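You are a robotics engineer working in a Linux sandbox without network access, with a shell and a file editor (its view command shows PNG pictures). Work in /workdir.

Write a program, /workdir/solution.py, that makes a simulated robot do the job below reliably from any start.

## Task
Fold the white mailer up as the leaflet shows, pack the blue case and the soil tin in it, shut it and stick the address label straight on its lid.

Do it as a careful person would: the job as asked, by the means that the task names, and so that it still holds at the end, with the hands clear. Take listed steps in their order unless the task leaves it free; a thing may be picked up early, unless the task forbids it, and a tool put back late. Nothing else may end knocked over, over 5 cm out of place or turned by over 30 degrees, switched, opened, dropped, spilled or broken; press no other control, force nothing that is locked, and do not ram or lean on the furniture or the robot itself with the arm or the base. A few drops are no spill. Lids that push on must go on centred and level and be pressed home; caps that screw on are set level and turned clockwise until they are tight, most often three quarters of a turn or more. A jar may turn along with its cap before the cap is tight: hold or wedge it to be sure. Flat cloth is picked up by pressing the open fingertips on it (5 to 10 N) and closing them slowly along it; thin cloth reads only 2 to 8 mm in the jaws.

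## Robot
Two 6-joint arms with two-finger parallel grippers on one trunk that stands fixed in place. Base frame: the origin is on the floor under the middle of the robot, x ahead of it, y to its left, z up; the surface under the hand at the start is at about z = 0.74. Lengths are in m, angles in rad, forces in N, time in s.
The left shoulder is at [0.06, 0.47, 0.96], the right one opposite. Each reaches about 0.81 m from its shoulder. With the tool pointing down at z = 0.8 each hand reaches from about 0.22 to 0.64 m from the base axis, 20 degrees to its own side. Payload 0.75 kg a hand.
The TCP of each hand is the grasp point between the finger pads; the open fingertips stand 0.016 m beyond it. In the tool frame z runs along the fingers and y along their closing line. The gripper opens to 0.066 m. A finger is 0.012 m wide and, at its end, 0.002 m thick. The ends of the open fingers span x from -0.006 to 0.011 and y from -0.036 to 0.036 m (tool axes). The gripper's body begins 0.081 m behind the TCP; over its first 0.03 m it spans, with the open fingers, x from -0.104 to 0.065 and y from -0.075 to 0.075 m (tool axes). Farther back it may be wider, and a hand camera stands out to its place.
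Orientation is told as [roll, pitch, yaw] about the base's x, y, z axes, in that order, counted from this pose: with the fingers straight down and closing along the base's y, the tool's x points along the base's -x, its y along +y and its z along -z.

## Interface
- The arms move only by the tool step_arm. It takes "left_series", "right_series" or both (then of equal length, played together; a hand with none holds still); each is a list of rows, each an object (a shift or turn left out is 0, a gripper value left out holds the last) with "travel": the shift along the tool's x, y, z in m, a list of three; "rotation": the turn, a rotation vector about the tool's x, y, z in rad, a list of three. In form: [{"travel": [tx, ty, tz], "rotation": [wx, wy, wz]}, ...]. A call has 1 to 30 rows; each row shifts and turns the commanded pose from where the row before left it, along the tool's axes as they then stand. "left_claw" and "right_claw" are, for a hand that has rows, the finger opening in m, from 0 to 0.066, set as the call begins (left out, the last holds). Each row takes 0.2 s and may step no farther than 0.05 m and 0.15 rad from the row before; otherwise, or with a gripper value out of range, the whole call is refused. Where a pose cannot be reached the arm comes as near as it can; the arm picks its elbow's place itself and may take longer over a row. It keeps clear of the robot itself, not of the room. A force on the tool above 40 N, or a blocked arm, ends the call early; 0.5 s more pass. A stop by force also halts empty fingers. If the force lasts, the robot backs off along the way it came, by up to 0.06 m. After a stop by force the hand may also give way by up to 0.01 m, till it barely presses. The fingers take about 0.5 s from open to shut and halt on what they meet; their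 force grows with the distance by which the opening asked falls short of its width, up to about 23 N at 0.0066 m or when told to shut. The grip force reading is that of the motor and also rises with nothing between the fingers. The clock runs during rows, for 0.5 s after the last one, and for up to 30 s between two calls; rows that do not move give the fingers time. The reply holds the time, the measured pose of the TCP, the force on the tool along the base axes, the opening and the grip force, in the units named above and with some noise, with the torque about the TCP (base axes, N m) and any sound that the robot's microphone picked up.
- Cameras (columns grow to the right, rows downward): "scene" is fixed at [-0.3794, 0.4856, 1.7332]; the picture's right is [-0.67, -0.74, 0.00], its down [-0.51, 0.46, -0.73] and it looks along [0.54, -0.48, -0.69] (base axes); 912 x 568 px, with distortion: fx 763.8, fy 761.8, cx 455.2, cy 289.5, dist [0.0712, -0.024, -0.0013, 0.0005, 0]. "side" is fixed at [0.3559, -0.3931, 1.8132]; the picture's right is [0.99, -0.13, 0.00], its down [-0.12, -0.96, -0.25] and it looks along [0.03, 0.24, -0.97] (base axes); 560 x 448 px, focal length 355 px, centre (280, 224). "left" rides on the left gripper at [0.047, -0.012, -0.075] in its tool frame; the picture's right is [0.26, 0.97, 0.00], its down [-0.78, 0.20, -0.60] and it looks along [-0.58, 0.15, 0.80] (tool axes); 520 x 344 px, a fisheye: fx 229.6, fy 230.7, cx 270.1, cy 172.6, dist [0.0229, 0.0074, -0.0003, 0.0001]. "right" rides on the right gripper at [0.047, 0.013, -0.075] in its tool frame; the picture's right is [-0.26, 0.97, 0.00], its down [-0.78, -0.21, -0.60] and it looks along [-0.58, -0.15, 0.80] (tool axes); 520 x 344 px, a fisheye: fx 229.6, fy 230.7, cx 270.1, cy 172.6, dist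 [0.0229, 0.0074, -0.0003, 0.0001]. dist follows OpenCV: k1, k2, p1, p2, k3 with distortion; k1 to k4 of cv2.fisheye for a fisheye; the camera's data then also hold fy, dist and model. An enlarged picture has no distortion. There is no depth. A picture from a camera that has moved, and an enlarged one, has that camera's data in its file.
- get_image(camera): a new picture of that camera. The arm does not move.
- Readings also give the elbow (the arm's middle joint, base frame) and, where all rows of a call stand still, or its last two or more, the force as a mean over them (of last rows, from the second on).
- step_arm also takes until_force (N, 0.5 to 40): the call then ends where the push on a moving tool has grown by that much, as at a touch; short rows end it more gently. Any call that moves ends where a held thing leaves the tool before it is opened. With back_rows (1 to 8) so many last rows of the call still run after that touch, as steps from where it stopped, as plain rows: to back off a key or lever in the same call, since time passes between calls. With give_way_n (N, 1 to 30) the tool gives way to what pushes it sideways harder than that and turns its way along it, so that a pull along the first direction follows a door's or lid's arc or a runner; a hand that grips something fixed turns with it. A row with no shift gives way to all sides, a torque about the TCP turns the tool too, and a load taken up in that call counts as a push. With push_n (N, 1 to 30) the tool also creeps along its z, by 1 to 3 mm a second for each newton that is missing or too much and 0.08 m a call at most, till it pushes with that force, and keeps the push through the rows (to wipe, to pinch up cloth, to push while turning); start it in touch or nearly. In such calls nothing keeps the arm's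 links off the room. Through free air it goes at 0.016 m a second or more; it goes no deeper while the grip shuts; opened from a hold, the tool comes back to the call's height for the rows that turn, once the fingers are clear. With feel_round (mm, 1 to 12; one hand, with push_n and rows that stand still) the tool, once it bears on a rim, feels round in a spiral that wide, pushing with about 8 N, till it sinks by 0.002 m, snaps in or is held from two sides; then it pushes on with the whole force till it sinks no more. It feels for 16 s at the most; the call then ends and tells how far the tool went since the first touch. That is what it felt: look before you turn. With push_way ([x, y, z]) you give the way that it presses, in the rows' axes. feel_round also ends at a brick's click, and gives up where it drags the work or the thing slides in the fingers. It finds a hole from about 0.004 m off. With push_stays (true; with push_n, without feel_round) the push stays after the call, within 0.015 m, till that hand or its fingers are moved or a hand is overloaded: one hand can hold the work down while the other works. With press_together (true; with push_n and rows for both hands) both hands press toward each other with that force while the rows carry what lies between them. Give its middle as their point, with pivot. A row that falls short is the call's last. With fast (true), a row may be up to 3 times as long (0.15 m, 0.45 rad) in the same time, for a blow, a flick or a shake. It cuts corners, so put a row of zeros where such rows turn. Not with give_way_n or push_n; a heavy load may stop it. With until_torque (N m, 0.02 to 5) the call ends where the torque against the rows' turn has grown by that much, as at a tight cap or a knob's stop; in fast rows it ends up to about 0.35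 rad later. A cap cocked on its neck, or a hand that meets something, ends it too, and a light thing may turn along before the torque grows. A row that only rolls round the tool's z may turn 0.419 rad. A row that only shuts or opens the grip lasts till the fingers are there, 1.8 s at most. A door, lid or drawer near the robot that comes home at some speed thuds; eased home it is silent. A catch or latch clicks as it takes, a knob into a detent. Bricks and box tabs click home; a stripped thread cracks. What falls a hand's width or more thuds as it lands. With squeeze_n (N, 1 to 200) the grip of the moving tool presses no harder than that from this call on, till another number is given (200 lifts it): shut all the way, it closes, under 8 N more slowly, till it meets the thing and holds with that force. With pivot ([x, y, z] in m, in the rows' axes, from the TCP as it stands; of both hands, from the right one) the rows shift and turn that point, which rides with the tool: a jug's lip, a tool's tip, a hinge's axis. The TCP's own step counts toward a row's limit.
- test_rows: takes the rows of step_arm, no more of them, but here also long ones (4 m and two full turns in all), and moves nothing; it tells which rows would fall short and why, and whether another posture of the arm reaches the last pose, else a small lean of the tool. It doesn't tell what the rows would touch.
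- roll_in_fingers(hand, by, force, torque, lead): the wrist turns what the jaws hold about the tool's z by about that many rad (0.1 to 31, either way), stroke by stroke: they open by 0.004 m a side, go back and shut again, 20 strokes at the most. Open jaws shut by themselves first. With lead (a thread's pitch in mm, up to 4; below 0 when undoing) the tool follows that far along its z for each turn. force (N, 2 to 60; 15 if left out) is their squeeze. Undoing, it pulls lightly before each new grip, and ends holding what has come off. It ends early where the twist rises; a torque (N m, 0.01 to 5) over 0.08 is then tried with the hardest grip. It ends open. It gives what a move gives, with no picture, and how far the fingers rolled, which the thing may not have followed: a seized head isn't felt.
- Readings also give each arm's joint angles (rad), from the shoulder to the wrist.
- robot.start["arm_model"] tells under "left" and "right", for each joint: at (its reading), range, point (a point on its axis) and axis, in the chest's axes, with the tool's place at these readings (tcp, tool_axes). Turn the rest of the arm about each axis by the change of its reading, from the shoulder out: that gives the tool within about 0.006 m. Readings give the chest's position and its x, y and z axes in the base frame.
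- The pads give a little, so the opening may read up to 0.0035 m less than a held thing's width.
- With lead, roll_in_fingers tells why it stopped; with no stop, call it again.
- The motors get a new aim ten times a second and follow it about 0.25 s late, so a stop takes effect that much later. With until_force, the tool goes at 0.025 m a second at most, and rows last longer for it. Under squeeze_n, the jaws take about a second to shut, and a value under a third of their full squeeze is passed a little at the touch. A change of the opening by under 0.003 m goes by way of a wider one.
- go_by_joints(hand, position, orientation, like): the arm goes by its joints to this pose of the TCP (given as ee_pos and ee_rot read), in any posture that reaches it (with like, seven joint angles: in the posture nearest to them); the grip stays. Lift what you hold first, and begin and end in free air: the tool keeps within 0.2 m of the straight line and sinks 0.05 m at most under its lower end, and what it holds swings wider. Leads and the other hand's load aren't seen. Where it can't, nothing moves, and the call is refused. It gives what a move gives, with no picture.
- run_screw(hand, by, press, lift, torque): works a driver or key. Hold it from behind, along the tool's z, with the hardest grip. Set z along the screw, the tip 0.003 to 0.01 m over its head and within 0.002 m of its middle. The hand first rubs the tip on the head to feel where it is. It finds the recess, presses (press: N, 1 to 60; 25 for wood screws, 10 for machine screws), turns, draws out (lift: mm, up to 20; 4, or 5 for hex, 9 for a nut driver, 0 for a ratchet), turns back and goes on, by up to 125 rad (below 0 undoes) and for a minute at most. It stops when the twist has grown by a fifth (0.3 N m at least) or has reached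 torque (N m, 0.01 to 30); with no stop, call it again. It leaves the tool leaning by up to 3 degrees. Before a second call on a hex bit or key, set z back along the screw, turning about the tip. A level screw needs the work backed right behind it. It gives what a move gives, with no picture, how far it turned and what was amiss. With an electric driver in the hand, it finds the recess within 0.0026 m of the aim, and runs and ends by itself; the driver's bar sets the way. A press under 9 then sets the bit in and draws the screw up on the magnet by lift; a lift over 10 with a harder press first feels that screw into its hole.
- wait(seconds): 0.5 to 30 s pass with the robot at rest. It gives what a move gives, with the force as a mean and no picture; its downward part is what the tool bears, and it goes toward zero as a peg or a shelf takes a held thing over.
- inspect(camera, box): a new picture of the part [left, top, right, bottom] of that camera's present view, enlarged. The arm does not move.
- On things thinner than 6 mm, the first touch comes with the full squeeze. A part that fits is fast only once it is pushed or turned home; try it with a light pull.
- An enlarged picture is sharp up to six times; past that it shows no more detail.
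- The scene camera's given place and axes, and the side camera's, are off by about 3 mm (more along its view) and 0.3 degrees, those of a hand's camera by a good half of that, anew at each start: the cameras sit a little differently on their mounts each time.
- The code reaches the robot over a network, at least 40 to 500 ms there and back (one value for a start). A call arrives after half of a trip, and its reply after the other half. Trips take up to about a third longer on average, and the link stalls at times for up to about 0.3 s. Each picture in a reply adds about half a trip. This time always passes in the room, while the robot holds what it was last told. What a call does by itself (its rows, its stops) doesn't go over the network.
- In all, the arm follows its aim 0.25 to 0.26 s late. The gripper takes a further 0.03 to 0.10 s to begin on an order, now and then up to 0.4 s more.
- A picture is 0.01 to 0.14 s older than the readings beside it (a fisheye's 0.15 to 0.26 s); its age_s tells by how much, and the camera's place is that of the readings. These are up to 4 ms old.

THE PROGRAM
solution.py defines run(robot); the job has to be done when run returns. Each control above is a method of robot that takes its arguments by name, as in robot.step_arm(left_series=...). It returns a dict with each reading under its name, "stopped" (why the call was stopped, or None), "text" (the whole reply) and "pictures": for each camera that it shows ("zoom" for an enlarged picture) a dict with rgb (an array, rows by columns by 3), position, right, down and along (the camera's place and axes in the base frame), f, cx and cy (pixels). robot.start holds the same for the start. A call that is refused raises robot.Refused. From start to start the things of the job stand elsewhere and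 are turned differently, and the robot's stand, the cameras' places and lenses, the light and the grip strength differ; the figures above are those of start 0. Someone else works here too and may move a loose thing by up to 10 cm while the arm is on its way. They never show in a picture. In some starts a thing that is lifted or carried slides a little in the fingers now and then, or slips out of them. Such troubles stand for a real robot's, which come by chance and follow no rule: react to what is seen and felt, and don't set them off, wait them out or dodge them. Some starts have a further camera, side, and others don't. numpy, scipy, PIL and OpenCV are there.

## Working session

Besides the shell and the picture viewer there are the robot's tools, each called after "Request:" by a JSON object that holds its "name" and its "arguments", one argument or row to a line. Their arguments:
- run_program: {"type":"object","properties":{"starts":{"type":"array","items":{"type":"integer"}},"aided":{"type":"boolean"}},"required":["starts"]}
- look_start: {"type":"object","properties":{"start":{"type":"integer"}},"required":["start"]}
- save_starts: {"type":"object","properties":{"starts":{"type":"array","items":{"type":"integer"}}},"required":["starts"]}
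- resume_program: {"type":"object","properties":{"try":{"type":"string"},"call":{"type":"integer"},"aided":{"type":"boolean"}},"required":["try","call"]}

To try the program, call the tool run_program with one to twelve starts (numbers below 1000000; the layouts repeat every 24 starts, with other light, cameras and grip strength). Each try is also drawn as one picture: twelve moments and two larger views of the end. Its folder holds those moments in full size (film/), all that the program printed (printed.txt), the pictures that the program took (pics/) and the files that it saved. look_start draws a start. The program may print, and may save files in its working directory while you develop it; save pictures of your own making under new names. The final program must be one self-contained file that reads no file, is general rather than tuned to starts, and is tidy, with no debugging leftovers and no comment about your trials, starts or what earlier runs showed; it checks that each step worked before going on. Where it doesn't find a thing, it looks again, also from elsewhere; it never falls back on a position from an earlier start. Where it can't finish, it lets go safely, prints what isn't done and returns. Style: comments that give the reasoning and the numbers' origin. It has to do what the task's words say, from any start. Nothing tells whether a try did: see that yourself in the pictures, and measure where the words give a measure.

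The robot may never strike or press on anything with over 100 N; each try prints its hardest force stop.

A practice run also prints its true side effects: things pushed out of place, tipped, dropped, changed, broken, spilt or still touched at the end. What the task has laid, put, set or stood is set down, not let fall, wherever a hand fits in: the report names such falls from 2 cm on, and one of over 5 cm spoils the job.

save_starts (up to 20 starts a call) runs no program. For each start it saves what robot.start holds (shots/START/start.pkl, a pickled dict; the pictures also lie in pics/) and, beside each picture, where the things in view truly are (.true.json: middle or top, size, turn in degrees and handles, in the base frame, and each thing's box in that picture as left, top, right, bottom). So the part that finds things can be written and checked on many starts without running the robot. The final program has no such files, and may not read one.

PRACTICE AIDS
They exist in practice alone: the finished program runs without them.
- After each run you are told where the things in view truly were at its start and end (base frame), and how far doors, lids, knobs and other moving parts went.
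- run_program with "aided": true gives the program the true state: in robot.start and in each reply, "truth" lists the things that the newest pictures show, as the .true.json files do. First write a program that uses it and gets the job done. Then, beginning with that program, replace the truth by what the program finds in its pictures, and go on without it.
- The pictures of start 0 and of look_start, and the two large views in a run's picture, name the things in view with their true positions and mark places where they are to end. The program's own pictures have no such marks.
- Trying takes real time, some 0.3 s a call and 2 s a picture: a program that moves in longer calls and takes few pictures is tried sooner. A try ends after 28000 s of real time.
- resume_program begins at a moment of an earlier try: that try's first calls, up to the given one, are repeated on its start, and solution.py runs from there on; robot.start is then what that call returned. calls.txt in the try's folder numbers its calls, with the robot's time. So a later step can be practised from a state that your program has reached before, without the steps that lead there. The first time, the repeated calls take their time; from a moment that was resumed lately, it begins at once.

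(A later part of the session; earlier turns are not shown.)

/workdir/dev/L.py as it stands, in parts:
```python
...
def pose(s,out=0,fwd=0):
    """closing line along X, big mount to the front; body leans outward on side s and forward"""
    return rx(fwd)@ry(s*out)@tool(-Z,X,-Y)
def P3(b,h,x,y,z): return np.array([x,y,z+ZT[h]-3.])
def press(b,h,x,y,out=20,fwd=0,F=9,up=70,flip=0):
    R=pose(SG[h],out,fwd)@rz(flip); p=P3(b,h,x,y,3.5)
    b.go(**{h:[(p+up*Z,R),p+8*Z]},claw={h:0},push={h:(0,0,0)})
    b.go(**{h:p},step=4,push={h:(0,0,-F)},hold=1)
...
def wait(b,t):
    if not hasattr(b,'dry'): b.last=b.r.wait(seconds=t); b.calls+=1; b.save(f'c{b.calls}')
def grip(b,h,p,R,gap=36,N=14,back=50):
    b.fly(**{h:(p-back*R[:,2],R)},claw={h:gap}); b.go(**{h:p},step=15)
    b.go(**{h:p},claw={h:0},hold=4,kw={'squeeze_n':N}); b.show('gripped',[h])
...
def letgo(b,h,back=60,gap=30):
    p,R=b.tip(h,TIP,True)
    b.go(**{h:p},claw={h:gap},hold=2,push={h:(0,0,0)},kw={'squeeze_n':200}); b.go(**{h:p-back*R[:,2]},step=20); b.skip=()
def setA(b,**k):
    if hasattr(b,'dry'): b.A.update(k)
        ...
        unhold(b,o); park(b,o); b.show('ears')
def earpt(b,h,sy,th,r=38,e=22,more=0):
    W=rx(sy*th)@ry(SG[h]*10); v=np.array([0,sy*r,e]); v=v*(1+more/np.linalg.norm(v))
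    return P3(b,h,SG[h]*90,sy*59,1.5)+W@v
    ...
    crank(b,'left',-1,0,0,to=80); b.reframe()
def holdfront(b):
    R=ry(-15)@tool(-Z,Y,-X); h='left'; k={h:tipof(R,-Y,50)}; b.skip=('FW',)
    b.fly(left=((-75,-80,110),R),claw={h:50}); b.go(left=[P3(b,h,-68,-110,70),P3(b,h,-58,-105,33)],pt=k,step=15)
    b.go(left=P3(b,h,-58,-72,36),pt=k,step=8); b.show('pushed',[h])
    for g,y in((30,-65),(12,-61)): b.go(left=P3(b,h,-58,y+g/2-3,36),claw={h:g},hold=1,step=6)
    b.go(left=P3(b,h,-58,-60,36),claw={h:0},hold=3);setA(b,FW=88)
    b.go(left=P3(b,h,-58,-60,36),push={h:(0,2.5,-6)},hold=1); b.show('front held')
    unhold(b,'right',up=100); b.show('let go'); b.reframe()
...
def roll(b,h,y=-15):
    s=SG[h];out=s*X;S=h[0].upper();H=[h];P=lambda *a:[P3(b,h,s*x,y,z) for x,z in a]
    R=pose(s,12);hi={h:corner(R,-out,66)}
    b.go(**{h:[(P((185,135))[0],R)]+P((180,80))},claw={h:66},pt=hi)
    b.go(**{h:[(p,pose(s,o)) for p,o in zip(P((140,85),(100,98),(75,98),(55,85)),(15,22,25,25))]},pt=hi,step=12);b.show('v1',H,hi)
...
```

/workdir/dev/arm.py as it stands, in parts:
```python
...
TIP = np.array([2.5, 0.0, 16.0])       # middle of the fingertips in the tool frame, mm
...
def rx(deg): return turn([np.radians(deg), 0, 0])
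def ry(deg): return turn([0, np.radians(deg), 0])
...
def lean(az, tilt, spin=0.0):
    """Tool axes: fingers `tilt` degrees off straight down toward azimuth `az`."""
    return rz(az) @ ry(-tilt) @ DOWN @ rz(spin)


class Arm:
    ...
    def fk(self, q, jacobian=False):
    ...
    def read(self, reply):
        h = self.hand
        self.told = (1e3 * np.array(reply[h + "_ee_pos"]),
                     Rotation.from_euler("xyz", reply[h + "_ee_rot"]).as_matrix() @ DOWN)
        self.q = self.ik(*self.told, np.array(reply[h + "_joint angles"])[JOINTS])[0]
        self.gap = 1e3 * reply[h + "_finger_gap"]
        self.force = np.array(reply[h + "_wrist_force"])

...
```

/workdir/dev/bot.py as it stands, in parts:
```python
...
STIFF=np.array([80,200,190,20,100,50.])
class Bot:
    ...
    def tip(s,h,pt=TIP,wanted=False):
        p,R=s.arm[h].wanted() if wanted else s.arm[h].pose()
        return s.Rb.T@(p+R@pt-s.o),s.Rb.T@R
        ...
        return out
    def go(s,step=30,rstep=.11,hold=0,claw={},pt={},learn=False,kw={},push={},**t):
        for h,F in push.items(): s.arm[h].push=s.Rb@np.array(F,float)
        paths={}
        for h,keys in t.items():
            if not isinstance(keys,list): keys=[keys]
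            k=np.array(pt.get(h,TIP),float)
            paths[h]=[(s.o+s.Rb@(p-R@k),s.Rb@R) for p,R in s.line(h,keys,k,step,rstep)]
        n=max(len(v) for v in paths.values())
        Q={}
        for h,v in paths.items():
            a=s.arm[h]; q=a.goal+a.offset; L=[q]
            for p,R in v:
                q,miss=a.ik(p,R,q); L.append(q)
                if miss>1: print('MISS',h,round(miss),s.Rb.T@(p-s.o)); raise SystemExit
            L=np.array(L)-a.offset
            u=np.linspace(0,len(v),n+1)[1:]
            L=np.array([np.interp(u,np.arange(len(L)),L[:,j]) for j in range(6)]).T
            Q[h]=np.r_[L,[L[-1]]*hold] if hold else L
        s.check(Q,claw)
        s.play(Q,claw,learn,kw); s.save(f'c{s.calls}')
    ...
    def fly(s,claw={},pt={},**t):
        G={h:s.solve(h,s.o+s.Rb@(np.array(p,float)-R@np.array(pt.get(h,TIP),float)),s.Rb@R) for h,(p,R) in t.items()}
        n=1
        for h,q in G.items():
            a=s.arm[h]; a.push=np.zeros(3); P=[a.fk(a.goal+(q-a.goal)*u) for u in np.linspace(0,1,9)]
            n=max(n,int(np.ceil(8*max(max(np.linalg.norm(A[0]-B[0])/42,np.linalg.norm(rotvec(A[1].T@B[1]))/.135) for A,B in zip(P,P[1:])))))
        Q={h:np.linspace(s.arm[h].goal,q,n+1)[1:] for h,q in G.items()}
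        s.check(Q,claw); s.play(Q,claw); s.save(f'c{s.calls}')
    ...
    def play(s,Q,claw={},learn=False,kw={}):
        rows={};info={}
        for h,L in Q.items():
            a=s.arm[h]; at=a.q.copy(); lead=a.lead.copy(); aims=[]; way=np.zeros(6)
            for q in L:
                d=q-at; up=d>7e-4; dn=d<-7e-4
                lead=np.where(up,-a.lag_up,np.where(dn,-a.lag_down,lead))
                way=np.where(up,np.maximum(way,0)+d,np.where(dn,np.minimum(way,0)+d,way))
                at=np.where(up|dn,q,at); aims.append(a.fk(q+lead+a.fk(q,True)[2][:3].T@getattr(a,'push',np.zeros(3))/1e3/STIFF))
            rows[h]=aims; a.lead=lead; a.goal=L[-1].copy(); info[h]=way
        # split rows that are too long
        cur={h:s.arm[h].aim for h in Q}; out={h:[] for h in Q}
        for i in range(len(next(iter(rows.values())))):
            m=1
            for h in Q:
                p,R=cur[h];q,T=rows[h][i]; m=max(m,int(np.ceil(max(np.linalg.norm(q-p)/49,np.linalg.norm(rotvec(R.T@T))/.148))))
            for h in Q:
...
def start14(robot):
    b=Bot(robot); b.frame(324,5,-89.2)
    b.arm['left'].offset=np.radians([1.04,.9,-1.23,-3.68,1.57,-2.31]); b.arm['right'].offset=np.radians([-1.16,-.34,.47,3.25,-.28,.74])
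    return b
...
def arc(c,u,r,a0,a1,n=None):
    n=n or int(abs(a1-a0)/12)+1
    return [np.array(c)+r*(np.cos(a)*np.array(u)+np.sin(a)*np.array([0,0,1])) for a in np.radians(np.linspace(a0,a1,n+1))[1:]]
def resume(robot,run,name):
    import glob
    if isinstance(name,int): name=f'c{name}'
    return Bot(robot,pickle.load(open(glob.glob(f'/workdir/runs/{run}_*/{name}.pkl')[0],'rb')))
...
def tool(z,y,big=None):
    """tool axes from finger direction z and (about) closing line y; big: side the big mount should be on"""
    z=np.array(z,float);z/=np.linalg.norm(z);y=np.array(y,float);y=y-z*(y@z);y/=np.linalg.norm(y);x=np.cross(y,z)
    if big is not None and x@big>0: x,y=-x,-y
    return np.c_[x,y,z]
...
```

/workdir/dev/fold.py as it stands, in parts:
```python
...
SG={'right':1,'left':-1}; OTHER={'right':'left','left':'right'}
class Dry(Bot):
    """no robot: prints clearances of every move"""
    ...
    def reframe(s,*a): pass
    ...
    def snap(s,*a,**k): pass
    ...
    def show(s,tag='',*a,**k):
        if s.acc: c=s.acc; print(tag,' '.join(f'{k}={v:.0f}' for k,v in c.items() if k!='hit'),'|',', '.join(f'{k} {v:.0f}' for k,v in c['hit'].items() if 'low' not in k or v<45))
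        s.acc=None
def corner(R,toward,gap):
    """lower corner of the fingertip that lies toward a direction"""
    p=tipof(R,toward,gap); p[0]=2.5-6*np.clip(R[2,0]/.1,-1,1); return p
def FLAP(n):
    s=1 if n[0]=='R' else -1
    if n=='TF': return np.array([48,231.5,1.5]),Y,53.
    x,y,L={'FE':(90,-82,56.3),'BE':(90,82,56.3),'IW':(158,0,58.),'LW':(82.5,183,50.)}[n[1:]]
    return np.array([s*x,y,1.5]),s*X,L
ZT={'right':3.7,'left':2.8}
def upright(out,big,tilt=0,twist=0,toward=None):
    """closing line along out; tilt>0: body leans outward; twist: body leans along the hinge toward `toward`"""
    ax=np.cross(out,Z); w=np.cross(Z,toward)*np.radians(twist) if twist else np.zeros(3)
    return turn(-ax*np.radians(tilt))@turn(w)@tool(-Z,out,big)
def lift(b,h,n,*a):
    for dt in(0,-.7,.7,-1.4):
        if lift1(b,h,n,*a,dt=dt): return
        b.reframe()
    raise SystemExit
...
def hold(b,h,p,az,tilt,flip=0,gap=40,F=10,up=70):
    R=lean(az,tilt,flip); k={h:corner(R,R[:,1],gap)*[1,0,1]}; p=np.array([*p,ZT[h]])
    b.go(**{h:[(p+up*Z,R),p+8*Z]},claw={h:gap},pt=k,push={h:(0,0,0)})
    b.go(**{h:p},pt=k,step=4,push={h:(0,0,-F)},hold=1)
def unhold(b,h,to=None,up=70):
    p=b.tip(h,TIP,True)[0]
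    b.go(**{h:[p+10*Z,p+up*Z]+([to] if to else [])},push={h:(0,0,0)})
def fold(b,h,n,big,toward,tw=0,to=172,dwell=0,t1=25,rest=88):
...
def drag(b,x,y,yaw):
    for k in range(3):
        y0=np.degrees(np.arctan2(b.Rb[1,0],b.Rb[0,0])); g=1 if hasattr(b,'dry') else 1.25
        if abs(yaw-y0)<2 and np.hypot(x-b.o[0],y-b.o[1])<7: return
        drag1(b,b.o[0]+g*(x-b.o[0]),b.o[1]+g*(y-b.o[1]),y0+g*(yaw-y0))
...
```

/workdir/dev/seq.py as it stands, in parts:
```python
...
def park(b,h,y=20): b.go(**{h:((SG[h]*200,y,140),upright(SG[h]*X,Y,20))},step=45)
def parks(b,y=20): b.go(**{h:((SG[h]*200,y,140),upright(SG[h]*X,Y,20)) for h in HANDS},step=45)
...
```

Request:
{"name": "resume_program", "arguments": {
  "try": "039_start14",
  "call": 87,
  "aided": true
}}

```text
start 14: the program ran to its end; ended at 214 s after 23 calls; force stops 0; side effects: post box is still touched; picture: runs/041_start14/film.png
truly, at the start (base frame, m): white mailer middle [0.324, 0.005, 0.741], turned -89.0 degrees; blue case middle [0.468, -0.297, 0.757], turned 19.0 degrees; white mailer inside top [0.328, 0.005, 0.743], turned -89.0 degrees; soil tin middle [0.494, -0.37, 0.757], turned 19.0 degrees; address label middle [0.312, 0.359, 0.815], turned -76.0 degrees; white mailer left outer wall middle [0.322, 0.127, 0.741], turned to -0.0 degrees (shut 90.0, open 0.0); white mailer left back ear middle [0.409, 0.122, 0.741], turned to 0.0 degrees (shut 90.0, open 0.0); white mailer back wall middle [0.412, 0.006, 0.741], turned to -0.0 degrees (shut 90.0, open 0.0); white mailer left wall top middle [0.322, 0.16, 0.741], turned to 0.0 degrees (shut 90.0, open 0.0); white mailer left front ear middle [0.235, 0.12, 0.741], turned to -0.0 degrees (shut 90.0, open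 0.0); white mailer front wall middle [0.236, 0.003, 0.741], turned to 0.0 degrees (shut 90.0, open 0.0); white mailer left inner wall middle [0.321, 0.191, 0.741], turned to 0.0 degrees (shut 90.0, open 0.0); white mailer left lid wing middle [0.498, 0.111, 0.741], turned to 0.0 degrees (shut 90.0, open 0.0); white mailer lid middle [0.498, 0.007, 0.741], turned to -0.0 degrees (shut 90.0, open 0.0); white mailer right outer wall middle [0.325, -0.118, 0.741], turned to -0.0 degrees (shut 90.0, open 0.0); white mailer right back ear middle [0.412, -0.11, 0.741], turned to 0.0 degrees (shut 90.0, open 0.0)
truly, at the end (base frame, m): white mailer middle [0.374, 0.001, 0.741], turned -94.0 degrees; blue case middle [0.468, -0.297, 0.757], turned 19.0 degrees; white mailer inside top [0.378, 0.001, 0.743], turned -94.0 degrees; soil tin middle [0.494, -0.37, 0.757], turned 19.0 degrees; address label middle [0.312, 0.359, 0.815], turned -76.0 degrees; white mailer right front ear middle [0.283, -0.086, 0.769], turned to 81.1 degrees (shut 90.0, open 0.0); white mailer right outer wall middle [0.365, -0.121, 0.742], turned to 0.7 degrees (shut 90.0, open 0.0); white mailer front wall middle [0.286, 0.008, 0.743], turned to 3.4 degrees (shut 90.0, open 0.0); white mailer left front ear middle [0.296, 0.101, 0.769], turned to 80.3 degrees (shut 90.0, open 0.0); white mailer right wall top middle [0.363, -0.153, 0.742], turned to 0.5 degrees (shut 90.0, open 0.0); white mailer right back ear middle [0.449, -0.098, 0.772], turned to 81.5 degrees (shut 90.0, open 0.0); white mailer back wall middle [0.461, -0.005, 0.747], turned to 10.7 degrees (shut 90.0, open 0.0); white mailer right inner wall middle [0.361, -0.184, 0.747], turned to 9.0 degrees (shut 90.0, open 0.0);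 white mailer left outer wall middle [0.382, 0.124, 0.742], turned to 0.1 degrees (shut 90.0, open 0.0); white mailer left wall top middle [0.385, 0.156, 0.742], turned to 0.1 degrees (shut 90.0, open 0.0); white mailer left inner wall middle [0.387, 0.187, 0.746], turned to 8.4 degrees (shut 90.0, open 0.0)
truly, parts that move: white mailer left outer wall turns from 90 (shut) to 0 (open) degrees: -0 at the start, -0 to 0.2 on the way, 0.1 at the end; white mailer left back ear turns from 90 (shut) to 0 (open) degrees: 0 at the start, 0 to 85.2 on the way, 80.7 at the end; white mailer back wall turns from 90 (shut) to 0 (open) degrees: -0 at the start, -0 to 32.1 on the way, 10.7 at the end; white mailer left wall top turns from 90 (shut) to 0 (open) degrees: 0 at the start, 0 to 0.4 on the way, 0.1 at the end; white mailer left front ear turns from 90 (shut) to 0 (open) degrees: -0 at the start, -0 to 80.3 on the way, 80.3 at the end; white mailer front wall turns from 90 (shut) to 0 (open) degrees: 0 at the start, 0 to 17 on the way, 3.4 at the end; white mailer left inner wall turns from 90 (shut) to 0 (open) degrees: 0 at the start, 0 to 8.5 on the way, 8.4 at the end; white mailer left lid wing turns from 90 (shut) to 0 (open) degrees: 0 at the start, 0 to 0.2 on the way, 0.2 at the end
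93 t179.8 gripped | l [-93 97 21] e[1 0 -2] F[1 1 -1] g16.1 || box[0 0 1]-90 LBE=81 RFE=81 RBE=82
94 t181.8 crank | l [-101  83  31] e[-7  0 -10] F[2 7 -7] g2.6 || box[-3 -3 3]-87 tilt1 LBE=81 RFE=81 ROW=1 BW=10 RBE=82 LIW=8
95 t184.1 crank | l [-107  65  39] e[-13  6 -9] F[-1 6 -7] g3.1 || box[-6 -9 3]-84 tilt1 LBE=82 RFE=81 ROW=1 BW=20 RBE=82 LIW=8
96 t185.9 crank | l [-111  51  39] e[-16 16 -2] F[-2 8 -3] g3.4 || box[-8 -13  1]-82 LBE=82 RFE=81 ROW=1 BW=31 RBE=82 LIW=8
97 t194.6 dwelt | l [-111  51  39] e[-16 16 -2] F[-2 8 -3] g3.4 || box[-8 -14  1]-81 LBE=82 RFE=81 ROW=1 BW=32 RBE=82 LIW=8
100 t198.4 cranked | l [-104  36 101] e[1 -2 -1] F[2 2 -1] g30.4 | r [44 -23  4] e[-1 -5 0] F[3 -3 18] g0.0 || box[-5 -8 1]-84 RFE=81 ROW=1 LBE=81 RBE=82 BW=10 RIW=9 LIW=8
103 t203.7 gripped | l [-94 -97 22] e[-1 0 -1] F[1 1 1] g12.5 || box[0 0 1]-84 LFE=80 RFE=81 ROW=1 RBE=82 BW=10 LIW=8 RIW=9
104 t205.5 crank | l [-96 -86 36] e[-2 -4 -5] F[0 -3 -8] g2.6 || box[-1 3 5]-86 tilt2 LFE=79 RFE=81 ROW=2 FW=9 RBE=82 BW=10 LIW=8 RIW=9
105 t207.9 crank | l [-98 -63 44] e[-4 -4 -4] F[-7 -5 -3] g3.1 || box[3 14 7]-91 tilt4 LFE=80 RFE=81 ROW=4 FW=14 RBE=82 BW=10 LIW=8 RIW=9
106 t210.0 crank | l [-99 -45 42] e[-4 -2 -4] F[-6 -6 -4] g3.9 || box[9 21 6]-96 tilt3 LFE=80 RFE=81 ROW=3 FW=17 RBE=82 BW=10 LIW=8 RIW=9
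109 t213.8 cranked | l [-104 -55 107] e[0 2 1] F[0 0 -2] g29.6 | r [52 -10  4] e[3 5 0] F[2 1 16] g0.0 || box[9 17 1]-94 RFE=81 ROW=1 FW=3 LFE=80 RBE=82 BW=11 RIW=9 LIW=8
```

```bash
cd /workdir; grep -h -E "fold|up TF" runs/036_start14/printed.txt | cut -c1-150; grep -l -E "BW=[1-9][0-9]|FW=[1-9][0-9]|OW=[4-9][0-9]" runs/*/printed.txt; grep -h -E "OW=[2-9][0-9]" runs/037*/printed.txt | cut -c1-170; grep -h -E "BW=[1-9][0-9]|FW=[1-9][0-9]" runs/0[012]*/printed.txt runs/03[0-8]*/printed.txt| cut -c1-190 | head -20
```

```text
15 t28.1 up TF | r [51 228  2] e[3 2 -1] F[-1 3 14] g48.1 || box[-1 0 2]-105 TF=3
24 t41.2 up TF | r [51 227  2] e[3 2 -1] F[-4 4 9] g48.4 || box[-1 0 2]-106 TF=12
33 t54.5 up TF | r [52 229  3] e[4 4 -1] F[-4 5 10] g50.7 || box[-1 2 2]-107 TF=48 LLW=1
60 t107.9 fold TF | r [49 196 12] e[1 8 4] F[5 -1 5] g26.0 || box[-4 -2 2]-108 TF=166 LLW=1 RLW=10 RBE=13
65 t122.3 fold RLW | r [44 185 10] e[2 2 2] F[5 -1 11] g26.5 || box[-3 -1 2]-108 RLW=172 TF=89 LLW=1 RBE=13
73 t138.2 fold RBE | r [47 81 21] e[0 -1 0] F[0 -1 2] g25.5 || box[0 1 2]-108 RBE=158 LLW=1 RLW=93
111 t212.6 fold LLW | l [-41 184  9] e[0 1 2] F[0 1 2] g25.5 || box[0 1 2]-82 LLW=172 TF=89 RLW=93 RBE=80 LBE=14
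119 t228.6 fold LBE | l [-45 81 23] e[2 -1 1] F[0 1 2] g26.0 || box[-1 1 2]-82 LBE=157 RBE=80 LLW=93 RLW=93 TF=89
175 t326.6 fold RFE | r [47 -81 22] e[0 1 0] F[0 0 2] g26.0 || box[1 1 2]-92 RFE=158 RIW=11 LBE=80 RBE=80
runs/023_start14/printed.txt
runs/030_start14/printed.txt
runs/031_start14/printed.txt
runs/036_start14/printed.txt
runs/039_start14/printed.txt
runs/040_start14/printed.txt
runs/041_start14/printed.txt
9 t17.9 up | r [ 53.9 -56.6   4.4] e[-1.1 -0.8  0.6] F[ 3.1 -4.5 15.5] g56.2 || box[-2.   0.3  1. ] yaw-89 tilt0 FW=31.8
9 t18.1 up | r [ 55.3 -57.6   3.8] e[ 0.3 -2.8  0.1] F[ 5.1 -8.3 21.7] g55.4 || box[-1. -1.  1.] yaw-88 tilt0 FW=35.9
38 t71.0 low | r [154.4  99.9  13.9] e[-0.7  7.9 12.4] F[ 5.6 -9.  17.9] g24.2 || box[ 0.8 -0.   1. ] yaw-88 tilt0 RBE=14.5 FW=12.5 RIW=10.3
39 t72.6 under | r [133.8  94.1   3.5] e[-4.2  2.1  2. ] F[ 0.4 -2.8  3. ] g24.2 || box[ 0.8 -0.   1. ] yaw-88 tilt0 RBE=16.6 FW=12.5 RIW=10.3
```

```bash
cd /workdir/dev; python - <<'E'
s=open('fold.py').read()
s=s.replace("    if n=='TF':","    if n=='FW': return np.array([-35,-59,1.5]),-Y,58.3\n    if n=='TF':",1)
open('fold.py','w').write(s)
E
cat > ../solution.py <<'E'
from sys import path; path.insert(0,'/workdir/dev')
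from L import *
def test(b):
    unhold(b,'right',up=100); b.fly(right=((170,10,130),lean(180,27,180)),left=((-40,-80,120),tool(-Z,Y,-X)));b.reframe()
    lift(b,'left','FW',-X,-X); b.reframe()
    hold(b,'right',(50,-20),180,27,180); b.reframe()
    h='left';c,out,L=FLAP('FW');R=upright(out,-X,10);lo={h:corner(R,out,50)};e=c+out*(L+7);e[2]=ZT[h]-2
    b.go(left=[(e+65*Z,R),e+8*Z],claw={h:50},pt=lo);b.go(left=e+Z*.5,pt=lo,step=4,hold=1)
    b.go(left=[c+out*(L-3)+Z*.5]+arc(c,out,L-4,4,25),pt=lo,step=9);b.show('a',pt=lo)
    for a in(45,65,85,100): b.go(left=arc(c,out,L-9,a-15,a),pt=lo,step=9);b.show(f'a{a}',pt=lo)
def run(robot):
    b=resume(robot,'041',110);b.reframe()
    test(b);b.snap(size=200)
if __name__=='__main__':
    b=Dry(374,1,-94);b.A=dict(RFE=80,LFE=80,RBE=80,LBE=80,BW=11);b.fly(right=((60,0,100),pose(1,12)));test(b)
E
cd ..; python solution.py
```

```text
up FW g57.0 hh=1 el=55 w5=41 w6=150 x=206 | 
a hh=18 el=50 w5=25 w6=161 x=182 | r fm-RFE -1, l fp-FW -1
a45 hh=21 el=88 w5=49 w6=158 x=203 | r fm-RFE -1
a65 hh=13 el=86 w5=51 w6=156 x=216 | r fm-RFE -1
a85 hh=13 el=83 w5=53 w6=153 x=231 | r fm-RFE -1
a100 hh=12 el=80 w5=55 w6=151 x=249 | r fm-RFE -1
```

Request:
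{"name": "resume_program", "arguments": {
  "try": "041_start14",
  "call": 110,
  "aided": true
}}

```text
start 14: the program ran to its end; ended at 249 s after 20 calls; force stops 0; side effects: post box is still touched; post box front is still touched; post box right front ear is still touched; picture: runs/042_start14/film.png
truly, at the start (base frame, m): white mailer middle [0.324, 0.005, 0.741], turned -89.0 degrees; blue case middle [0.468, -0.297, 0.757], turned 19.0 degrees; white mailer inside top [0.328, 0.005, 0.743], turned -89.0 degrees; soil tin middle [0.494, -0.37, 0.757], turned 19.0 degrees; address label middle [0.312, 0.359, 0.815], turned -76.0 degrees; white mailer left outer wall middle [0.322, 0.127, 0.741], turned to -0.0 degrees (shut 90.0, open 0.0); white mailer left back ear middle [0.409, 0.122, 0.741], turned to 0.0 degrees (shut 90.0, open 0.0); white mailer back wall middle [0.412, 0.006, 0.741], turned to -0.0 degrees (shut 90.0, open 0.0); white mailer left wall top middle [0.322, 0.16, 0.741], turned to 0.0 degrees (shut 90.0, open 0.0); white mailer left front ear middle [0.235, 0.12, 0.741], turned to -0.0 degrees (shut 90.0, open 0.0); white mailer front wall middle [0.236, 0.003, 0.741], turned to 0.0 degrees (shut 90.0, open 0.0); white mailer left inner wall middle [0.321, 0.191, 0.741], turned to 0.0 degrees (shut 90.0, open 0.0); white mailer left lid wing middle [0.498, 0.111, 0.741], turned to 0.0 degrees (shut 90.0, open 0.0); white mailer lid middle [0.498, 0.007, 0.741], turned to -0.0 degrees (shut 90.0, open 0.0); white mailer right outer wall middle [0.325, -0.118, 0.741], turned to -0.0 degrees (shut 90.0, open 0.0); white mailer right back ear middle [0.412, -0.11, 0.741], turned to 0.0 degrees (shut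 90.0, open 0.0)
truly, at the end (base frame, m): white mailer middle [0.388, -0.003, 0.741], turned -98.0 degrees; blue case middle [0.468, -0.297, 0.757], turned 19.0 degrees; white mailer inside top [0.392, -0.004, 0.743], turned -98.0 degrees; soil tin middle [0.494, -0.37, 0.757], turned 19.0 degrees; address label middle [0.312, 0.359, 0.815], turned -76.0 degrees; white mailer front wall middle [0.322, 0.006, 0.769], turned to 74.8 degrees (shut 90.0, open 0.0); white mailer right front ear middle [0.315, -0.108, 0.771], turned to 20.0 degrees (shut 90.0, open 0.0); white mailer right outer wall middle [0.371, -0.125, 0.742], turned to 0.0 degrees (shut 90.0, open 0.0); white mailer left front ear middle [0.361, 0.096, 0.775], turned to 80.0 degrees (shut 90.0, open 0.0); white mailer right wall top middle [0.366, -0.157, 0.742], turned to 0.5 degrees (shut 90.0, open 0.0); white mailer right back ear middle [0.455, -0.108, 0.772], turned to 81.4 degrees (shut 90.0, open 0.0); white mailer back wall middle [0.475, -0.016, 0.747], turned to 11.1 degrees (shut 90.0, open 0.0); white mailer left outer wall middle [0.406, 0.118, 0.742], turned to 0.1 degrees (shut 90.0, open 0.0); white mailer right inner wall middle [0.361, -0.188, 0.746], turned to 9.0 degrees (shut 90.0, open 0.0); white mailer left wall top middle [0.41, 0.15, 0.742], turned to 0.1 degrees (shut 90.0, open 0.0); white mailer left back ear middle [0.482, 0.078, 0.772], turned to 80.4 degrees (shut 90.0, open 0.0)
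truly, parts that move: white mailer left outer wall turns from 90 (shut) to 0 (open) degrees: -0 at the start, -0 to 0.4 on the way, 0.1 at the end; white mailer left back ear turns from 90 (shut) to 0 (open) degrees: 0 at the start, 0 to 85.2 on the way, 80.4 at the end; white mailer back wall turns from 90 (shut) to 0 (open) degrees: -0 at the start, -0 to 32.1 on the way, 11.1 at the end; white mailer left wall top turns from 90 (shut) to 0 (open) degrees: 0 at the start, 0 to 0.4 on the way, 0.1 at the end; white mailer left front ear turns from 90 (shut) to 0 (open) degrees: -0 at the start, -0 to 80.3 on the way, 80 at the end; white mailer front wall turns from 90 (shut) to 0 (open) degrees: 0 at the start, 0 to 74.8 on the way, 74.8 at the end; white mailer left inner wall turns from 90 (shut) to 0 (open) degrees: 0 at the start, 0 to 8.5 on the way, 8.4 at the end; white mailer left lid wing turns from 90 (shut) to 0 (open) degrees: 0 at the start, 0 to 0.2 on the way, 0.2 at the end
118 t232.3 up FW g61.6 | l [-36 -54  4] e[-1 0 1] F[-6 -7 19] g59.3 || box[1 1 1]-94 FW=41 LFE=80 RFE=81 RIW=9 RBE=82 LBE=80 BW=11
125 t244.3 a | l [-36 -109  19] e[-1 -1 -6] F[0 -1 -5] g50.2 | r [47 -21  6] e[1 1 -1] F[6 -5 18] g40.0 || box[0 1 1]-94 FW=29 LFE=80 RFE=70 RBE=81 BW=11 RIW=9 LIW=8
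126 t245.7 a45 | l [-37 -101  28] e[-2 -7 -8] F[-1 -3 -5] g50.7 | r [46 -20  6] e[0 2 0] F[5 -4 17] g40.0 || box[-1 2 1]-94 FW=40 LFE=80 RFE=65 RBE=81 BW=11 RIW=9 LBE=80
127 t246.9 a65 | l [-36 -90 36] e[-1 -10 -10] F[-3 -5 -2] g50.7 | r [46 -19  6] e[-1 3 0] F[3 -2 15] g40.0 || box[-1 4 1]-95 FW=52 RFE=57 LFE=80 RBE=81 BW=11 RIW=9 LBE=80
128 t248.1 a85 | l [-32 -75 47] e[3 -11 -3] F[-5 -7 0] g50.7 | r [46 -17  6] e[-1 5 0] F[3 -1 15] g40.0 || box[0 7 1]-96 FW=67 RFE=37 LFE=80 RBE=81 BW=11 RIW=9 LBE=80
129 t249.2 a100 | l [-30 -64 49] e[5 -13 -1] F[-5 -7 2] g50.7 | r [46 -15  6] e[0 6 -1] F[0 0 12] g39.8 || box[1 10 1]-98 FW=74 RFE=20 LFE=80 RBE=81 BW=11 RIW=9 LBE=80
```

```bash
cd /workdir
cd dev; python - <<'E'
s=open('bot.py').read()
s=s.replace("def go(s,step=30,rstep=.11,hold=0,claw={},pt={},learn=False,kw={},push={},**t):\n","def go(s,step=30,rstep=.11,hold=0,claw={},pt={},learn=False,kw={},push={},ramp=False,**t):\n        for h,a in s.arm.items(): a.push0=getattr(a,'push',np.zeros(3)).copy() if ramp else None\n")
s=s.replace("            for q in L:\n                d=q-at;","            F1=getattr(a,'push',np.zeros(3)); F0=getattr(a,'push0',None); F0=F1 if F0 is None else F0; a.push0=None\n            for i,q in enumerate(L):\n                F=F0+(F1-F0)*(i+1)/len(L); d=q-at;")
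s=s.replace("a.fk(q,True)[2][:3].T@getattr(a,'push',np.zeros(3))/1e3/STIFF","a.fk(q,True)[2][:3].T@F/1e3/STIFF")
open('bot.py','w').write(s)
s=open('L.py').read()
a=s.index("def earpt");b_=s.index("def holdfront")
s=s[:a]+'''def earpt(b,h,sy,th,r=38,e=38,more=0):
    W=rx(sy*th)@ry(SG[h]*10); v=np.array([0,sy*r,e]); v=v*(1+more/np.linalg.norm(v))
    return P3(b,h,SG[h]*90,sy*59,1.5)+W@v
def stay(b,h): return b.tip(h,TIP,True)[0]
def crank(b,h,sy,f0,f1,to=92,dwell=0,out=12,down=12):
    s=SG[h]; o=OTHER[h]; n='BW' if sy>0 else 'FW'; b.skip=(h[0].upper()+n[0]+'E',)
    Rt=lambda t:pose(s,out,f0+(f1-f0)*t/to)
    def F(t,el=None):
        ps=np.radians(t+45); return (0.62*np.radians(el if el is not None else 9+.39*t)+.04)/.054*np.array([0,-sy*np.sin(ps),np.cos(ps)])
    def to_(T,f):
        if hasattr(b,'dry'): b.A[n]=T[0]-10
        b.go(**{h:[(earpt(b,h,sy,t,more=1.5),Rt(t)) for t in T],o:stay(b,o)},step=6,push={h:f,o:-.7*f*[0,1,0]-down*Z},ramp=True)
        if hasattr(b,'dry'): b.show('sweep'); b.A[n]=T[-1]; b.go(**{h:earpt(b,h,sy,T[-1])})
        b.show('crank')
    grip(b,h,earpt(b,h,sy,0),Rt(0),N=11,back=50)
    for T in ((6,12),(22,32),(42,52,62),(72,82,to)): to_(T,F(T[-1]))
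    if dwell: wait(b,dwell); b.show('dwelt',[h])
    to_((80,68,58),np.zeros(3)); setA(b,**{n:58})
    letgo(b,h); b.show('cranked')
def walls(b):
    b.fly(left=((-150,0,135),pose(-1,8)),right=((100,-20,135),lean(180,27,180)))
    hold(b,'right',(8,-26),180,27,180,gap=16,F=12); b.reframe()
    crank(b,'left',1,0,30,dwell=10); b.reframe()
    crank(b,'left',-1,0,0,to=85); b.reframe()
'''+s[b_:]
open('L.py','w').write(s)
E
python L.py | head -30; cat > ../solution.py <<'E'
from sys import path; path.insert(0,'/workdir/dev')
from L import *
def run(robot):
    b=resume(robot,'039',87);b.reframe()
    walls(b);b.snap(size=200)
E
```

```text
gripped hh=81 el=77 w5=27 w6=146 x=231 | 
sweep hh=75 el=83 w5=27 w6=145 x=243 | 
crank hh=74 el=86 w5=46 w6=144 x=311 | 
sweep hh=54 el=88 w5=27 w6=142 x=243 | 
crank hh=53 el=94 w5=37 w6=137 x=278 | 
sweep hh=37 el=94 w5=26 w6=134 x=229 | 
crank hh=36 el=106 w5=25 w6=115 x=230 | 
sweep hh=27 el=94 w5=21 w6=116 x=189 | 
crank hh=27 el=114 w5=21 w6=71 x=190 | r rail-L 3
sweep hh=28 el=94 w5=21 w6=119 x=197 | 
crank hh=38 el=104 w5=27 w6=119 x=236 | 
cranked hh=38 el=104 w5=27 w6=120 x=217 | 
gripped hh=45 el=110 w5=32 w6=129 x=135 | 
sweep hh=45 el=94 w5=27 w6=129 x=139 | 
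crank hh=44 el=114 w5=34 w6=130 x=144 | 
sweep hh=44 el=94 w5=27 w6=131 x=148 | 
crank hh=43 el=111 w5=36 w6=132 x=161 | 
sweep hh=44 el=94 w5=27 w6=135 x=166 | 
crank hh=43 el=108 w5=38 w6=135 x=189 | 
sweep hh=39 el=94 w5=27 w6=137 x=193 | 
crank hh=39 el=105 w5=38 w6=137 x=207 | r fm-FW 1
sweep hh=40 el=94 w5=27 w6=137 x=185 | 
crank hh=43 el=108 w5=38 w6=134 x=185 | 
cranked hh=43 el=108 w5=38 w6=134 x=185 | 
pushed hh=15 el=103 w5=32 w6=141 x=181 | 
front held hh=16 el=103 w5=34 w6=136 x=209 | 
let go hh=9 el=92 w5=28 w6=128 x=243 | 
MISS right 2 [ 95.6 -28.9 127.4]
```

Request:
{"name": "resume_program", "arguments": {
  "try": "039_start14",
  "call": 87,
  "aided": true
}}

```text
start 14: the program ran to its end; ended at 218 s after 25 calls; force stops 0; side effects: post box is still touched; picture: runs/043_start14/film.png
truly, at the start (base frame, m): white mailer middle [0.324, 0.005, 0.741], turned -89.0 degrees; blue case middle [0.468, -0.297, 0.757], turned 19.0 degrees; white mailer inside top [0.328, 0.005, 0.743], turned -89.0 degrees; soil tin middle [0.494, -0.37, 0.757], turned 19.0 degrees; address label middle [0.312, 0.359, 0.815], turned -76.0 degrees; white mailer left outer wall middle [0.322, 0.127, 0.741], turned to -0.0 degrees (shut 90.0, open 0.0); white mailer left back ear middle [0.409, 0.122, 0.741], turned to 0.0 degrees (shut 90.0, open 0.0); white mailer back wall middle [0.412, 0.006, 0.741], turned to -0.0 degrees (shut 90.0, open 0.0); white mailer left wall top middle [0.322, 0.16, 0.741], turned to 0.0 degrees (shut 90.0, open 0.0); white mailer left front ear middle [0.235, 0.12, 0.741], turned to -0.0 degrees (shut 90.0, open 0.0); white mailer front wall middle [0.236, 0.003, 0.741], turned to 0.0 degrees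 (shut 90.0, open 0.0); white mailer left inner wall middle [0.321, 0.191, 0.741], turned to 0.0 degrees (shut 90.0, open 0.0); white mailer left lid wing middle [0.498, 0.111, 0.741], turned to 0.0 degrees (shut 90.0, open 0.0); white mailer lid middle [0.498, 0.007, 0.741], turned to -0.0 degrees (shut 90.0, open 0.0); white mailer right outer wall middle [0.325, -0.118, 0.741], turned to -0.0 degrees (shut 90.0, open 0.0); white mailer right back ear middle [0.412, -0.11, 0.741], turned to 0.0 degrees (shut 90.0, open 0.0)
truly, at the end (base frame, m): white mailer middle [0.372, -0.002, 0.741], turned -96.0 degrees; blue case middle [0.468, -0.297, 0.757], turned 19.0 degrees; white mailer inside top [0.376, -0.002, 0.743], turned -96.0 degrees; soil tin middle [0.494, -0.37, 0.757], turned 19.0 degrees; address label middle [0.312, 0.359, 0.815], turned -76.0 degrees; white mailer front wall middle [0.289, 0.007, 0.755], turned to 29.0 degrees (shut 90.0, open 0.0); white mailer left front ear middle [0.312, 0.1, 0.777], turned to 78.0 degrees (shut 90.0, open 0.0); white mailer right front ear middle [0.292, -0.088, 0.777], turned to 80.9 degrees (shut 90.0, open 0.0); white mailer back wall middle [0.451, -0.01, 0.763], turned to 46.7 degrees (shut 90.0, open 0.0); white mailer right outer wall middle [0.359, -0.124, 0.742], turned to 0.9 degrees (shut 90.0, open 0.0); white mailer right back ear middle [0.421, -0.101, 0.779], turned to 81.4 degrees (shut 90.0, open 0.0); white mailer left outer wall middle [0.385, 0.12, 0.742], turned to 0.0 degrees (shut 90.0, open 0.0); white mailer left back ear middle [0.441, 0.086, 0.779], turned to 80.1 degrees (shut 90.0, open 0.0); white mailer right wall top middle [0.356, -0.156, 0.742], turned to 0.4 degrees (shut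 90.0, open 0.0); white mailer left wall top middle [0.388, 0.152, 0.742], turned to 0.4 degrees (shut 90.0, open 0.0); white mailer left inner wall middle [0.392, 0.184, 0.746], turned to 8.5 degrees (shut 90.0, open 0.0)
truly, parts that move: white mailer left outer wall turns from 90 (shut) to 0 (open) degrees: -0 at the start, -0 to 0.3 on the way, 0 at the end; white mailer left back ear turns from 90 (shut) to 0 (open) degrees: 0 at the start, 0 to 84.3 on the way, 80.1 at the end; white mailer back wall turns from 90 (shut) to 0 (open) degrees: -0 at the start, -0 to 92.3 on the way, 46.7 at the end; white mailer left wall top turns from 90 (shut) to 0 (open) degrees: 0 at the start, 0 to 0.4 on the way, 0.4 at the end; white mailer left front ear turns from 90 (shut) to 0 (open) degrees: -0 at the start, -0 to 80.6 on the way, 78 at the end; white mailer front wall turns from 90 (shut) to 0 (open) degrees: 0 at the start, 0 to 62.5 on the way, 29 at the end; white mailer left inner wall turns from 90 (shut) to 0 (open) degrees: 0 at the start, 0 to 8.5 on the way, 8.5 at the end; white mailer left lid wing turns from 90 (shut) to 0 (open) degrees: 0 at the start, 0 to 0.2 on the way, 0.2 at the end
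93 t179.8 gripped | l [-96 96 37] e[0 -1 -2] F[3 3 0] g8.8 || box[0 1 1]-90 LBE=81 RFE=81 LFE=80 LIW=8
94 t181.3 crank | l [-98 90 43] e[-1 1 -5] F[3 7 -5] g2.3 | r [3 -27  6] e[1 -1 0] F[-3 -2 12] g16.1 || box[0 0 2]-90 LBE=79 RFE=81 BW=7 LFE=80 LIW=8
95 t182.9 crank | l [-100  74  49] e[-4 2 -5] F[1 9 -5] g2.6 | r [3 -29  6] e[0 -3 0] F[1 -6 21] g16.1 || box[-1 -1 2]-89 LBE=80 RFE=81 BW=22 LFE=80 LIW=8 RBE=82
96 t185.3 crank | l [-99 40 51] e[-2 -4 -3] F[1 8 1] g3.4 | r [2 -27  6] e[0 -1 0] F[5 -10 22] g16.4 || box[-3 -1 1]-87 LBE=83 RFE=81 BW=54 LIW=8 RBE=82 LFE=80
97 t187.1 crank | l [-96 10 31] e[0 -10 -8] F[1 3 5] g3.9 | r [2 -27  6] e[0 -1 0] F[-4 -4 13] g16.6 || box[-3 -1 1]-87 LBE=84 BW=90 LFE=80 LIW=8 RFE=81 RBE=82
98 t197.8 dwelt | l [-96 10 31] e[0 -10 -8] F[1 3 5] g3.9 || box[-2 0 1]-87 LBE=84 BW=92 LFE=80 LIW=8 RFE=81 RBE=82
99 t200.1 crank | l [-99 46 51] e[-2 -1 -4] F[-3 -3 -2] g2.9 | r [5 -25  6] e[3 1 0] F[-1 0 9] g16.1 || box[0 1 2]-87 LBE=80 RFE=81 BW=48 LIW=8 RBE=82 LFE=80
101 t202.6 cranked | l [-110  28 109] e[-1 0 -1] F[2 3 -1] g29.9 | r [5 -25  6] e[3 1 0] F[-1 1 11] g16.1 || box[0 1 1]-87 LBE=80 RFE=81 BW=48 RBE=82 LFE=80 LIW=8
104 t207.5 gripped | l [-96 -96 39] e[1 1 0] F[-1 0 2] g2.6 || box[0 0 1]-87 LFE=81 RFE=81 BW=48 RBE=82 LBE=80 LIW=8
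105 t209.1 crank | l [-100 -86  44] e[-3 4 -3] F[1 -1 -9] g2.3 | r [2 -24  6] e[1 3 0] F[6 -1 19] g16.1 || box[-1 2 1]-89 LFE=79 FW=8 RFE=81 BW=48 RBE=81 LIW=8 LBE=80
106 t210.5 crank | l [-101 -71  51] e[-4 0 -4] F[-4 -7 -6] g2.6 | r [3 -23  7] e[1 4 1] F[-2 6 11] g15.6 || box[0 4 2]-91 tilt1 LFE=80 FW=17 RFE=81 BW=48 ROW=1 RBE=81 LIW=8 LBE=80
107 t212.3 crank | l [-101 -38  53] e[-4 5 -1] F[-5 -8 3] g2.6 | r [5 -25  6] e[3 2 0] F[-2 7 12] g15.6 || box[5 7 1]-96 LFE=78 FW=38 RFE=81 BW=47 ROW=1 LIW=8 RBE=81 LBE=80
108 t214.0 crank | l [-98 -14 45] e[-2 10 1] F[-1 -5 7] g3.4 | r [5 -25  6] e[3 2 0] F[6 2 20] g15.6 || box[5 7 1]-96 LFE=77 FW=62 RFE=81 LBE=80 LIW=8 BW=47 ROW=1 RBE=81
109 t215.7 crank | l [-102 -40  51] e[-5 7 -4] F[1 3 -5] g2.6 | r [5 -25  6] e[3 2 0] F[7 -4 21] g15.6 || box[5 7 1]-96 LFE=78 FW=34 RFE=81 BW=47 ROW=1 LIW=8 RBE=81 LBE=80
111 t218.2 cranked | l [-109 -47 113] e[1 1 -1] F[-1 0 -2] g29.4 | r [4 -25  6] e[3 2 0] F[7 -3 21] g15.6 || box[5 7 1]-96 FW=29 LFE=78 RFE=81 BW=47 ROW=1 RBE=81 LBE=80 LIW=8
```

```bash
cd /workdir
cd dev; cat > B.py <<'E'
from L import *
def M(t,k=.62): return k*np.radians(9+.42*t)
def overfold(b,h,n,big,toward,tw=0,to=168,dwell=1,t1=25,k=.62,down=13,rest=88,share=.6):
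    c,out,L=FLAP(n); o=OTHER[h]; r=L-9; Rr=lambda t:upright(out,big,t,tw,toward); R=Rr(10); b.skip=(n,)
    lo={h:corner(R,out,50)}; e=c+out*(L+7); e[2]=ZT[h]-1.5
    b.go(**{h:[(e+65*Z,R),e+8*Z]},claw={h:50},pt=lo,push={h:(0,0,0)}); b.go(**{h:e},pt=lo,step=4,hold=1)
    def mv(P,t,g,f=1,**kw):
        a=np.radians(t); F=f*M(t,k)/r*1e3*(Z*np.cos(a)-out*np.sin(a)); lo={h:corner(R,out,g)}
        b.go(**{h:P,o:stay(b,o)},pt=lo,claw={h:g},push={h:F,o:-share*F*[1,1,0]-down*Z},ramp=True,**kw); b.show(f'{n}{t}',pt=lo)
    mv([c+out*(L-3)+Z*.5]+arc(c,out,L-4,4,45),45,50,step=9)
    mv(arc(c,out,r,45,90),90,50,step=9)
    P=arc(c,out,r,90,130); mv([P[0]]+[(p,Rr(10+(t1-10)*(i+1)/len(P))) for i,p in enumerate(P)],130,24,step=12)
    mv(arc(c,out,r,130,to),to,24,step=12,hold=5*dwell)
    P=arc(c,out,r+2,to,84); mv(P,84,24,f=0,step=15)
    b.go(**{h:P[-1]+30*Z+12*out},pt={h:corner(R,out,24)},step=20); setA(b,**{n:rest}); b.skip=(); b.show('rest')
def swing(b,h,to=160):
    s=SG[h]; n=h[0].upper()+'FE'; b.skip=(n,); R=ry(s*8)@tool(-Z,Y,s*X)
    def P(f,z=40):
        a=np.radians(f); return P3(b,h,s*(90+40*np.cos(a)+11*np.sin(a)),-59+40*np.sin(a)-11*np.cos(a),z)
    b.fly(**{h:(P(-15,95),R)},claw={h:0}); b.go(**{h:P(-15)})
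    b.go(**{h:[P(f) for f in np.linspace(0,to,12)]},step=15,hold=3); b.show('swung',[h])
    b.go(**{h:[P(f) for f in np.linspace(to,70,5)[1:]]+[P(70,95)]},step=25); setA(b,**{n:82}); b.skip=(); b.show('ear')
def stage1(b):
    parks(b); drag(b,310,-12,-106); parks(b)
    lift(b,'right','TF',-X,X,10,10); b.reframe(); lift(b,'right','RBE',Y,-Y,0,12); b.reframe(); park(b,'right',100)
    hold(b,'left',(-55,145),0,27,180); b.reframe()
    fold(b,'right','TF',-X,X,28,t1=15,dwell=1)
    unhold(b,'left'); park(b,'right'); drag(b,335,0,-90); parks(b)
    lift(b,'right','RIW',Y,-Y); b.reframe(); park(b,'right')
    lift(b,'left','LBE',Y,-Y,0,12); b.reframe(); lift(b,'left','LIW',Y,-Y); b.reframe(); park(b,'left')
    for h in ('right','left'):
        o=OTHER[h]; press(b,o,-SG[h]*72,20,22,flip=180); b.reframe()
        fold(b,h,h[0].upper()+'BE',Y,-Y,0,to=165,rest=85); park(b,h); unhold(b,o); park(b,o)
    drag(b,378,0,-90); parks(b); b.show('stage1')
def floor(b,h,x,y,F=12,gap=10):
    R=lean(90+90*SG[h],27,180); b.fly(**{h:((x+SG[h]*45,y,110),R)}); hold(b,h,(x,y),90+90*SG[h],27,180,gap=gap,F=F,up=75); b.reframe()
def leave(b,h): unhold(b,h,up=100); p,R=b.tip(h,TIP,True); b.go(**{h:(SG[h]*170,0,130)})
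def stage2(b):
    b.fly(left=((-40,-80,120),tool(-Z,Y,-X)))
    lift(b,'left','FW',-X,-X); b.reframe(); b.go(left=(-70,-90,100))
    floor(b,'right',28,16,13)
    overfold(b,'left','FW',-X,-X,12); b.reframe()
    swing(b,'left'); b.go(left=(-170,-20,130)); leave(b,'right')
    floor(b,'left',-45,-10); swing(b,'right'); b.go(right=(170,-20,130)); leave(b,'left'); b.show('stage2')
def stage3(b,to=87):
    floor(b,'right',8,-22); h,o='left','right'; sy=1; b.skip=('LBE',)
    Rt=lambda t:pose(-1,12,30*t/90)
    def F(t):
        ps=np.radians(t+45); return (M(t)+.02)/.054*np.array([0,-np.sin(ps),np.cos(ps)])
    b.fly(left=((-120,60,120),Rt(0))); grip(b,h,earpt(b,h,sy,0),Rt(0),N=11,back=50)
    for T in ((6,12),(22,32),(42,52,62),(72,80,to)):
        f=F(T[-1]) if T[-1]<80 else np.array([0,-2,-8.]); setA(b,BW=T[0]-10)
        b.go(**{h:[(earpt(b,h,sy,t,more=1.5),Rt(t)) for t in T],o:stay(b,o)},step=6,push={h:f,o:-.7*f*[0,1,0]-12*Z},ramp=True); b.show('crank')
    setA(b,BW=to)
    b.go(left=stay(b,h),claw={h:0},kw={'squeeze_n':200},push={h:(0,0,-10)},hold=2); b.show('firm')
    p=stay(b,o); b.go(right=[p+10*Z,p+[20,-15,60],p+[70,-15,110]],push={o:(0,0,0)}); b.show('alone'); b.reframe()
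if __name__=='__main__':
    b=Dry(378,0,-90);parks(b);b.A=dict(RBE=85,LBE=85,TF=89,RIW=10,LIW=10);b.acc=None;stage2(b);stage3(b)
E
python B.py
```

```text
up FW g57.0 hh=99 el=55 w5=51 w6=155 x=209 | 
FW45 hh=35 el=50 w5=30 w6=160 x=184 | 
FW90 hh=24 el=86 w5=34 w6=154 x=216 | 
FW130 hh=24 el=86 w5=30 w6=174 x=238 | 
FW168 hh=14 el=86 w5=27 w6=174 x=249 | 
MISS left 2 [-34.9 -32.1  68.1]
```

```bash
cd /workdir/dev; sed -i 's/to=168,dwell=1,t1=25/to=168,dwell=1,t1=14/' B.py; python B.py
```

```text
up FW g57.0 hh=99 el=55 w5=51 w6=155 x=209 | 
FW45 hh=35 el=50 w5=30 w6=160 x=184 | 
FW90 hh=24 el=86 w5=34 w6=154 x=216 | 
FW130 hh=16 el=86 w5=34 w6=152 x=243 | 
FW168 hh=2 el=86 w5=34 w6=151 x=267 | 
FW84 hh=2 el=86 w5=34 w6=157 x=224 | 
rest hh=40 el=96 w5=38 w6=158 x=212 | 
swung hh=21 el=88 w5=39 w6=152 x=218 | 
ear hh=31 el=88 w5=44 w6=137 x=277 | 
swung hh=36 el=84 w5=30 w6=140 x=222 | l fp-LFE -1
ear hh=46 el=88 w5=44 w6=137 x=277 | l fp-LFE -1
stage2 hh=99 el=93 w5=31 w6=132 x=279 | l fp-LFE -1
gripped hh=80 el=70 w5=31 w6=147 x=280 | 
crank hh=72 el=73 w5=31 w6=146 x=280 | 
crank hh=51 el=79 w5=31 w6=144 x=280 | 
crank hh=37 el=89 w5=28 w6=137 x=261 | 
crank hh=28 el=89 w5=21 w6=115 x=227 | 
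firm hh=28 el=107 w5=21 w6=87 x=227 | 
alone hh=27 el=89 w5=32 w6=118 x=265 | r rail-TF -1, r plate-TF 1
```

```bash
cd /workdir/dev; sed -i "s/floor(b,'right',28,16,13)/floor(b,'right',40,16,13)/; s/floor(b,'left',-45,-10)/floor(b,'left',-32,5)/; s/p+\[20,-15,60\],p+\[70,-15,110\]/p+[20,-5,62],p+[130,-25,72]/" B.py; sed -i "s/np.array(\[-35,-59,1.5\])/np.array([-42,-59,1.5])/" fold.py; python B.py | cut -c1-120 | grep -E "FW1|FW8|swung|alone"; cat > ../solution.py <<'E'
from sys import path; path.insert(0,'/workdir/dev')
from B import *
def run(robot):
    b=start14(robot);b.reframe()
    stage1(b);stage2(b);b.snap(size=200);stage3(b);b.snap(size=200)
E
```

```text
FW130 hh=26 el=88 w5=34 w6=151 x=243 | 
FW168 hh=11 el=88 w5=33 w6=151 x=267 | 
FW84 hh=16 el=88 w5=34 w6=157 x=224 | 
swung hh=31 el=88 w5=39 w6=151 x=218 | 
swung hh=25 el=87 w5=33 w6=140 x=222 | 
alone hh=27 el=89 w5=32 w6=118 x=255 | r rail-TF -1, r plate-TF -0
```

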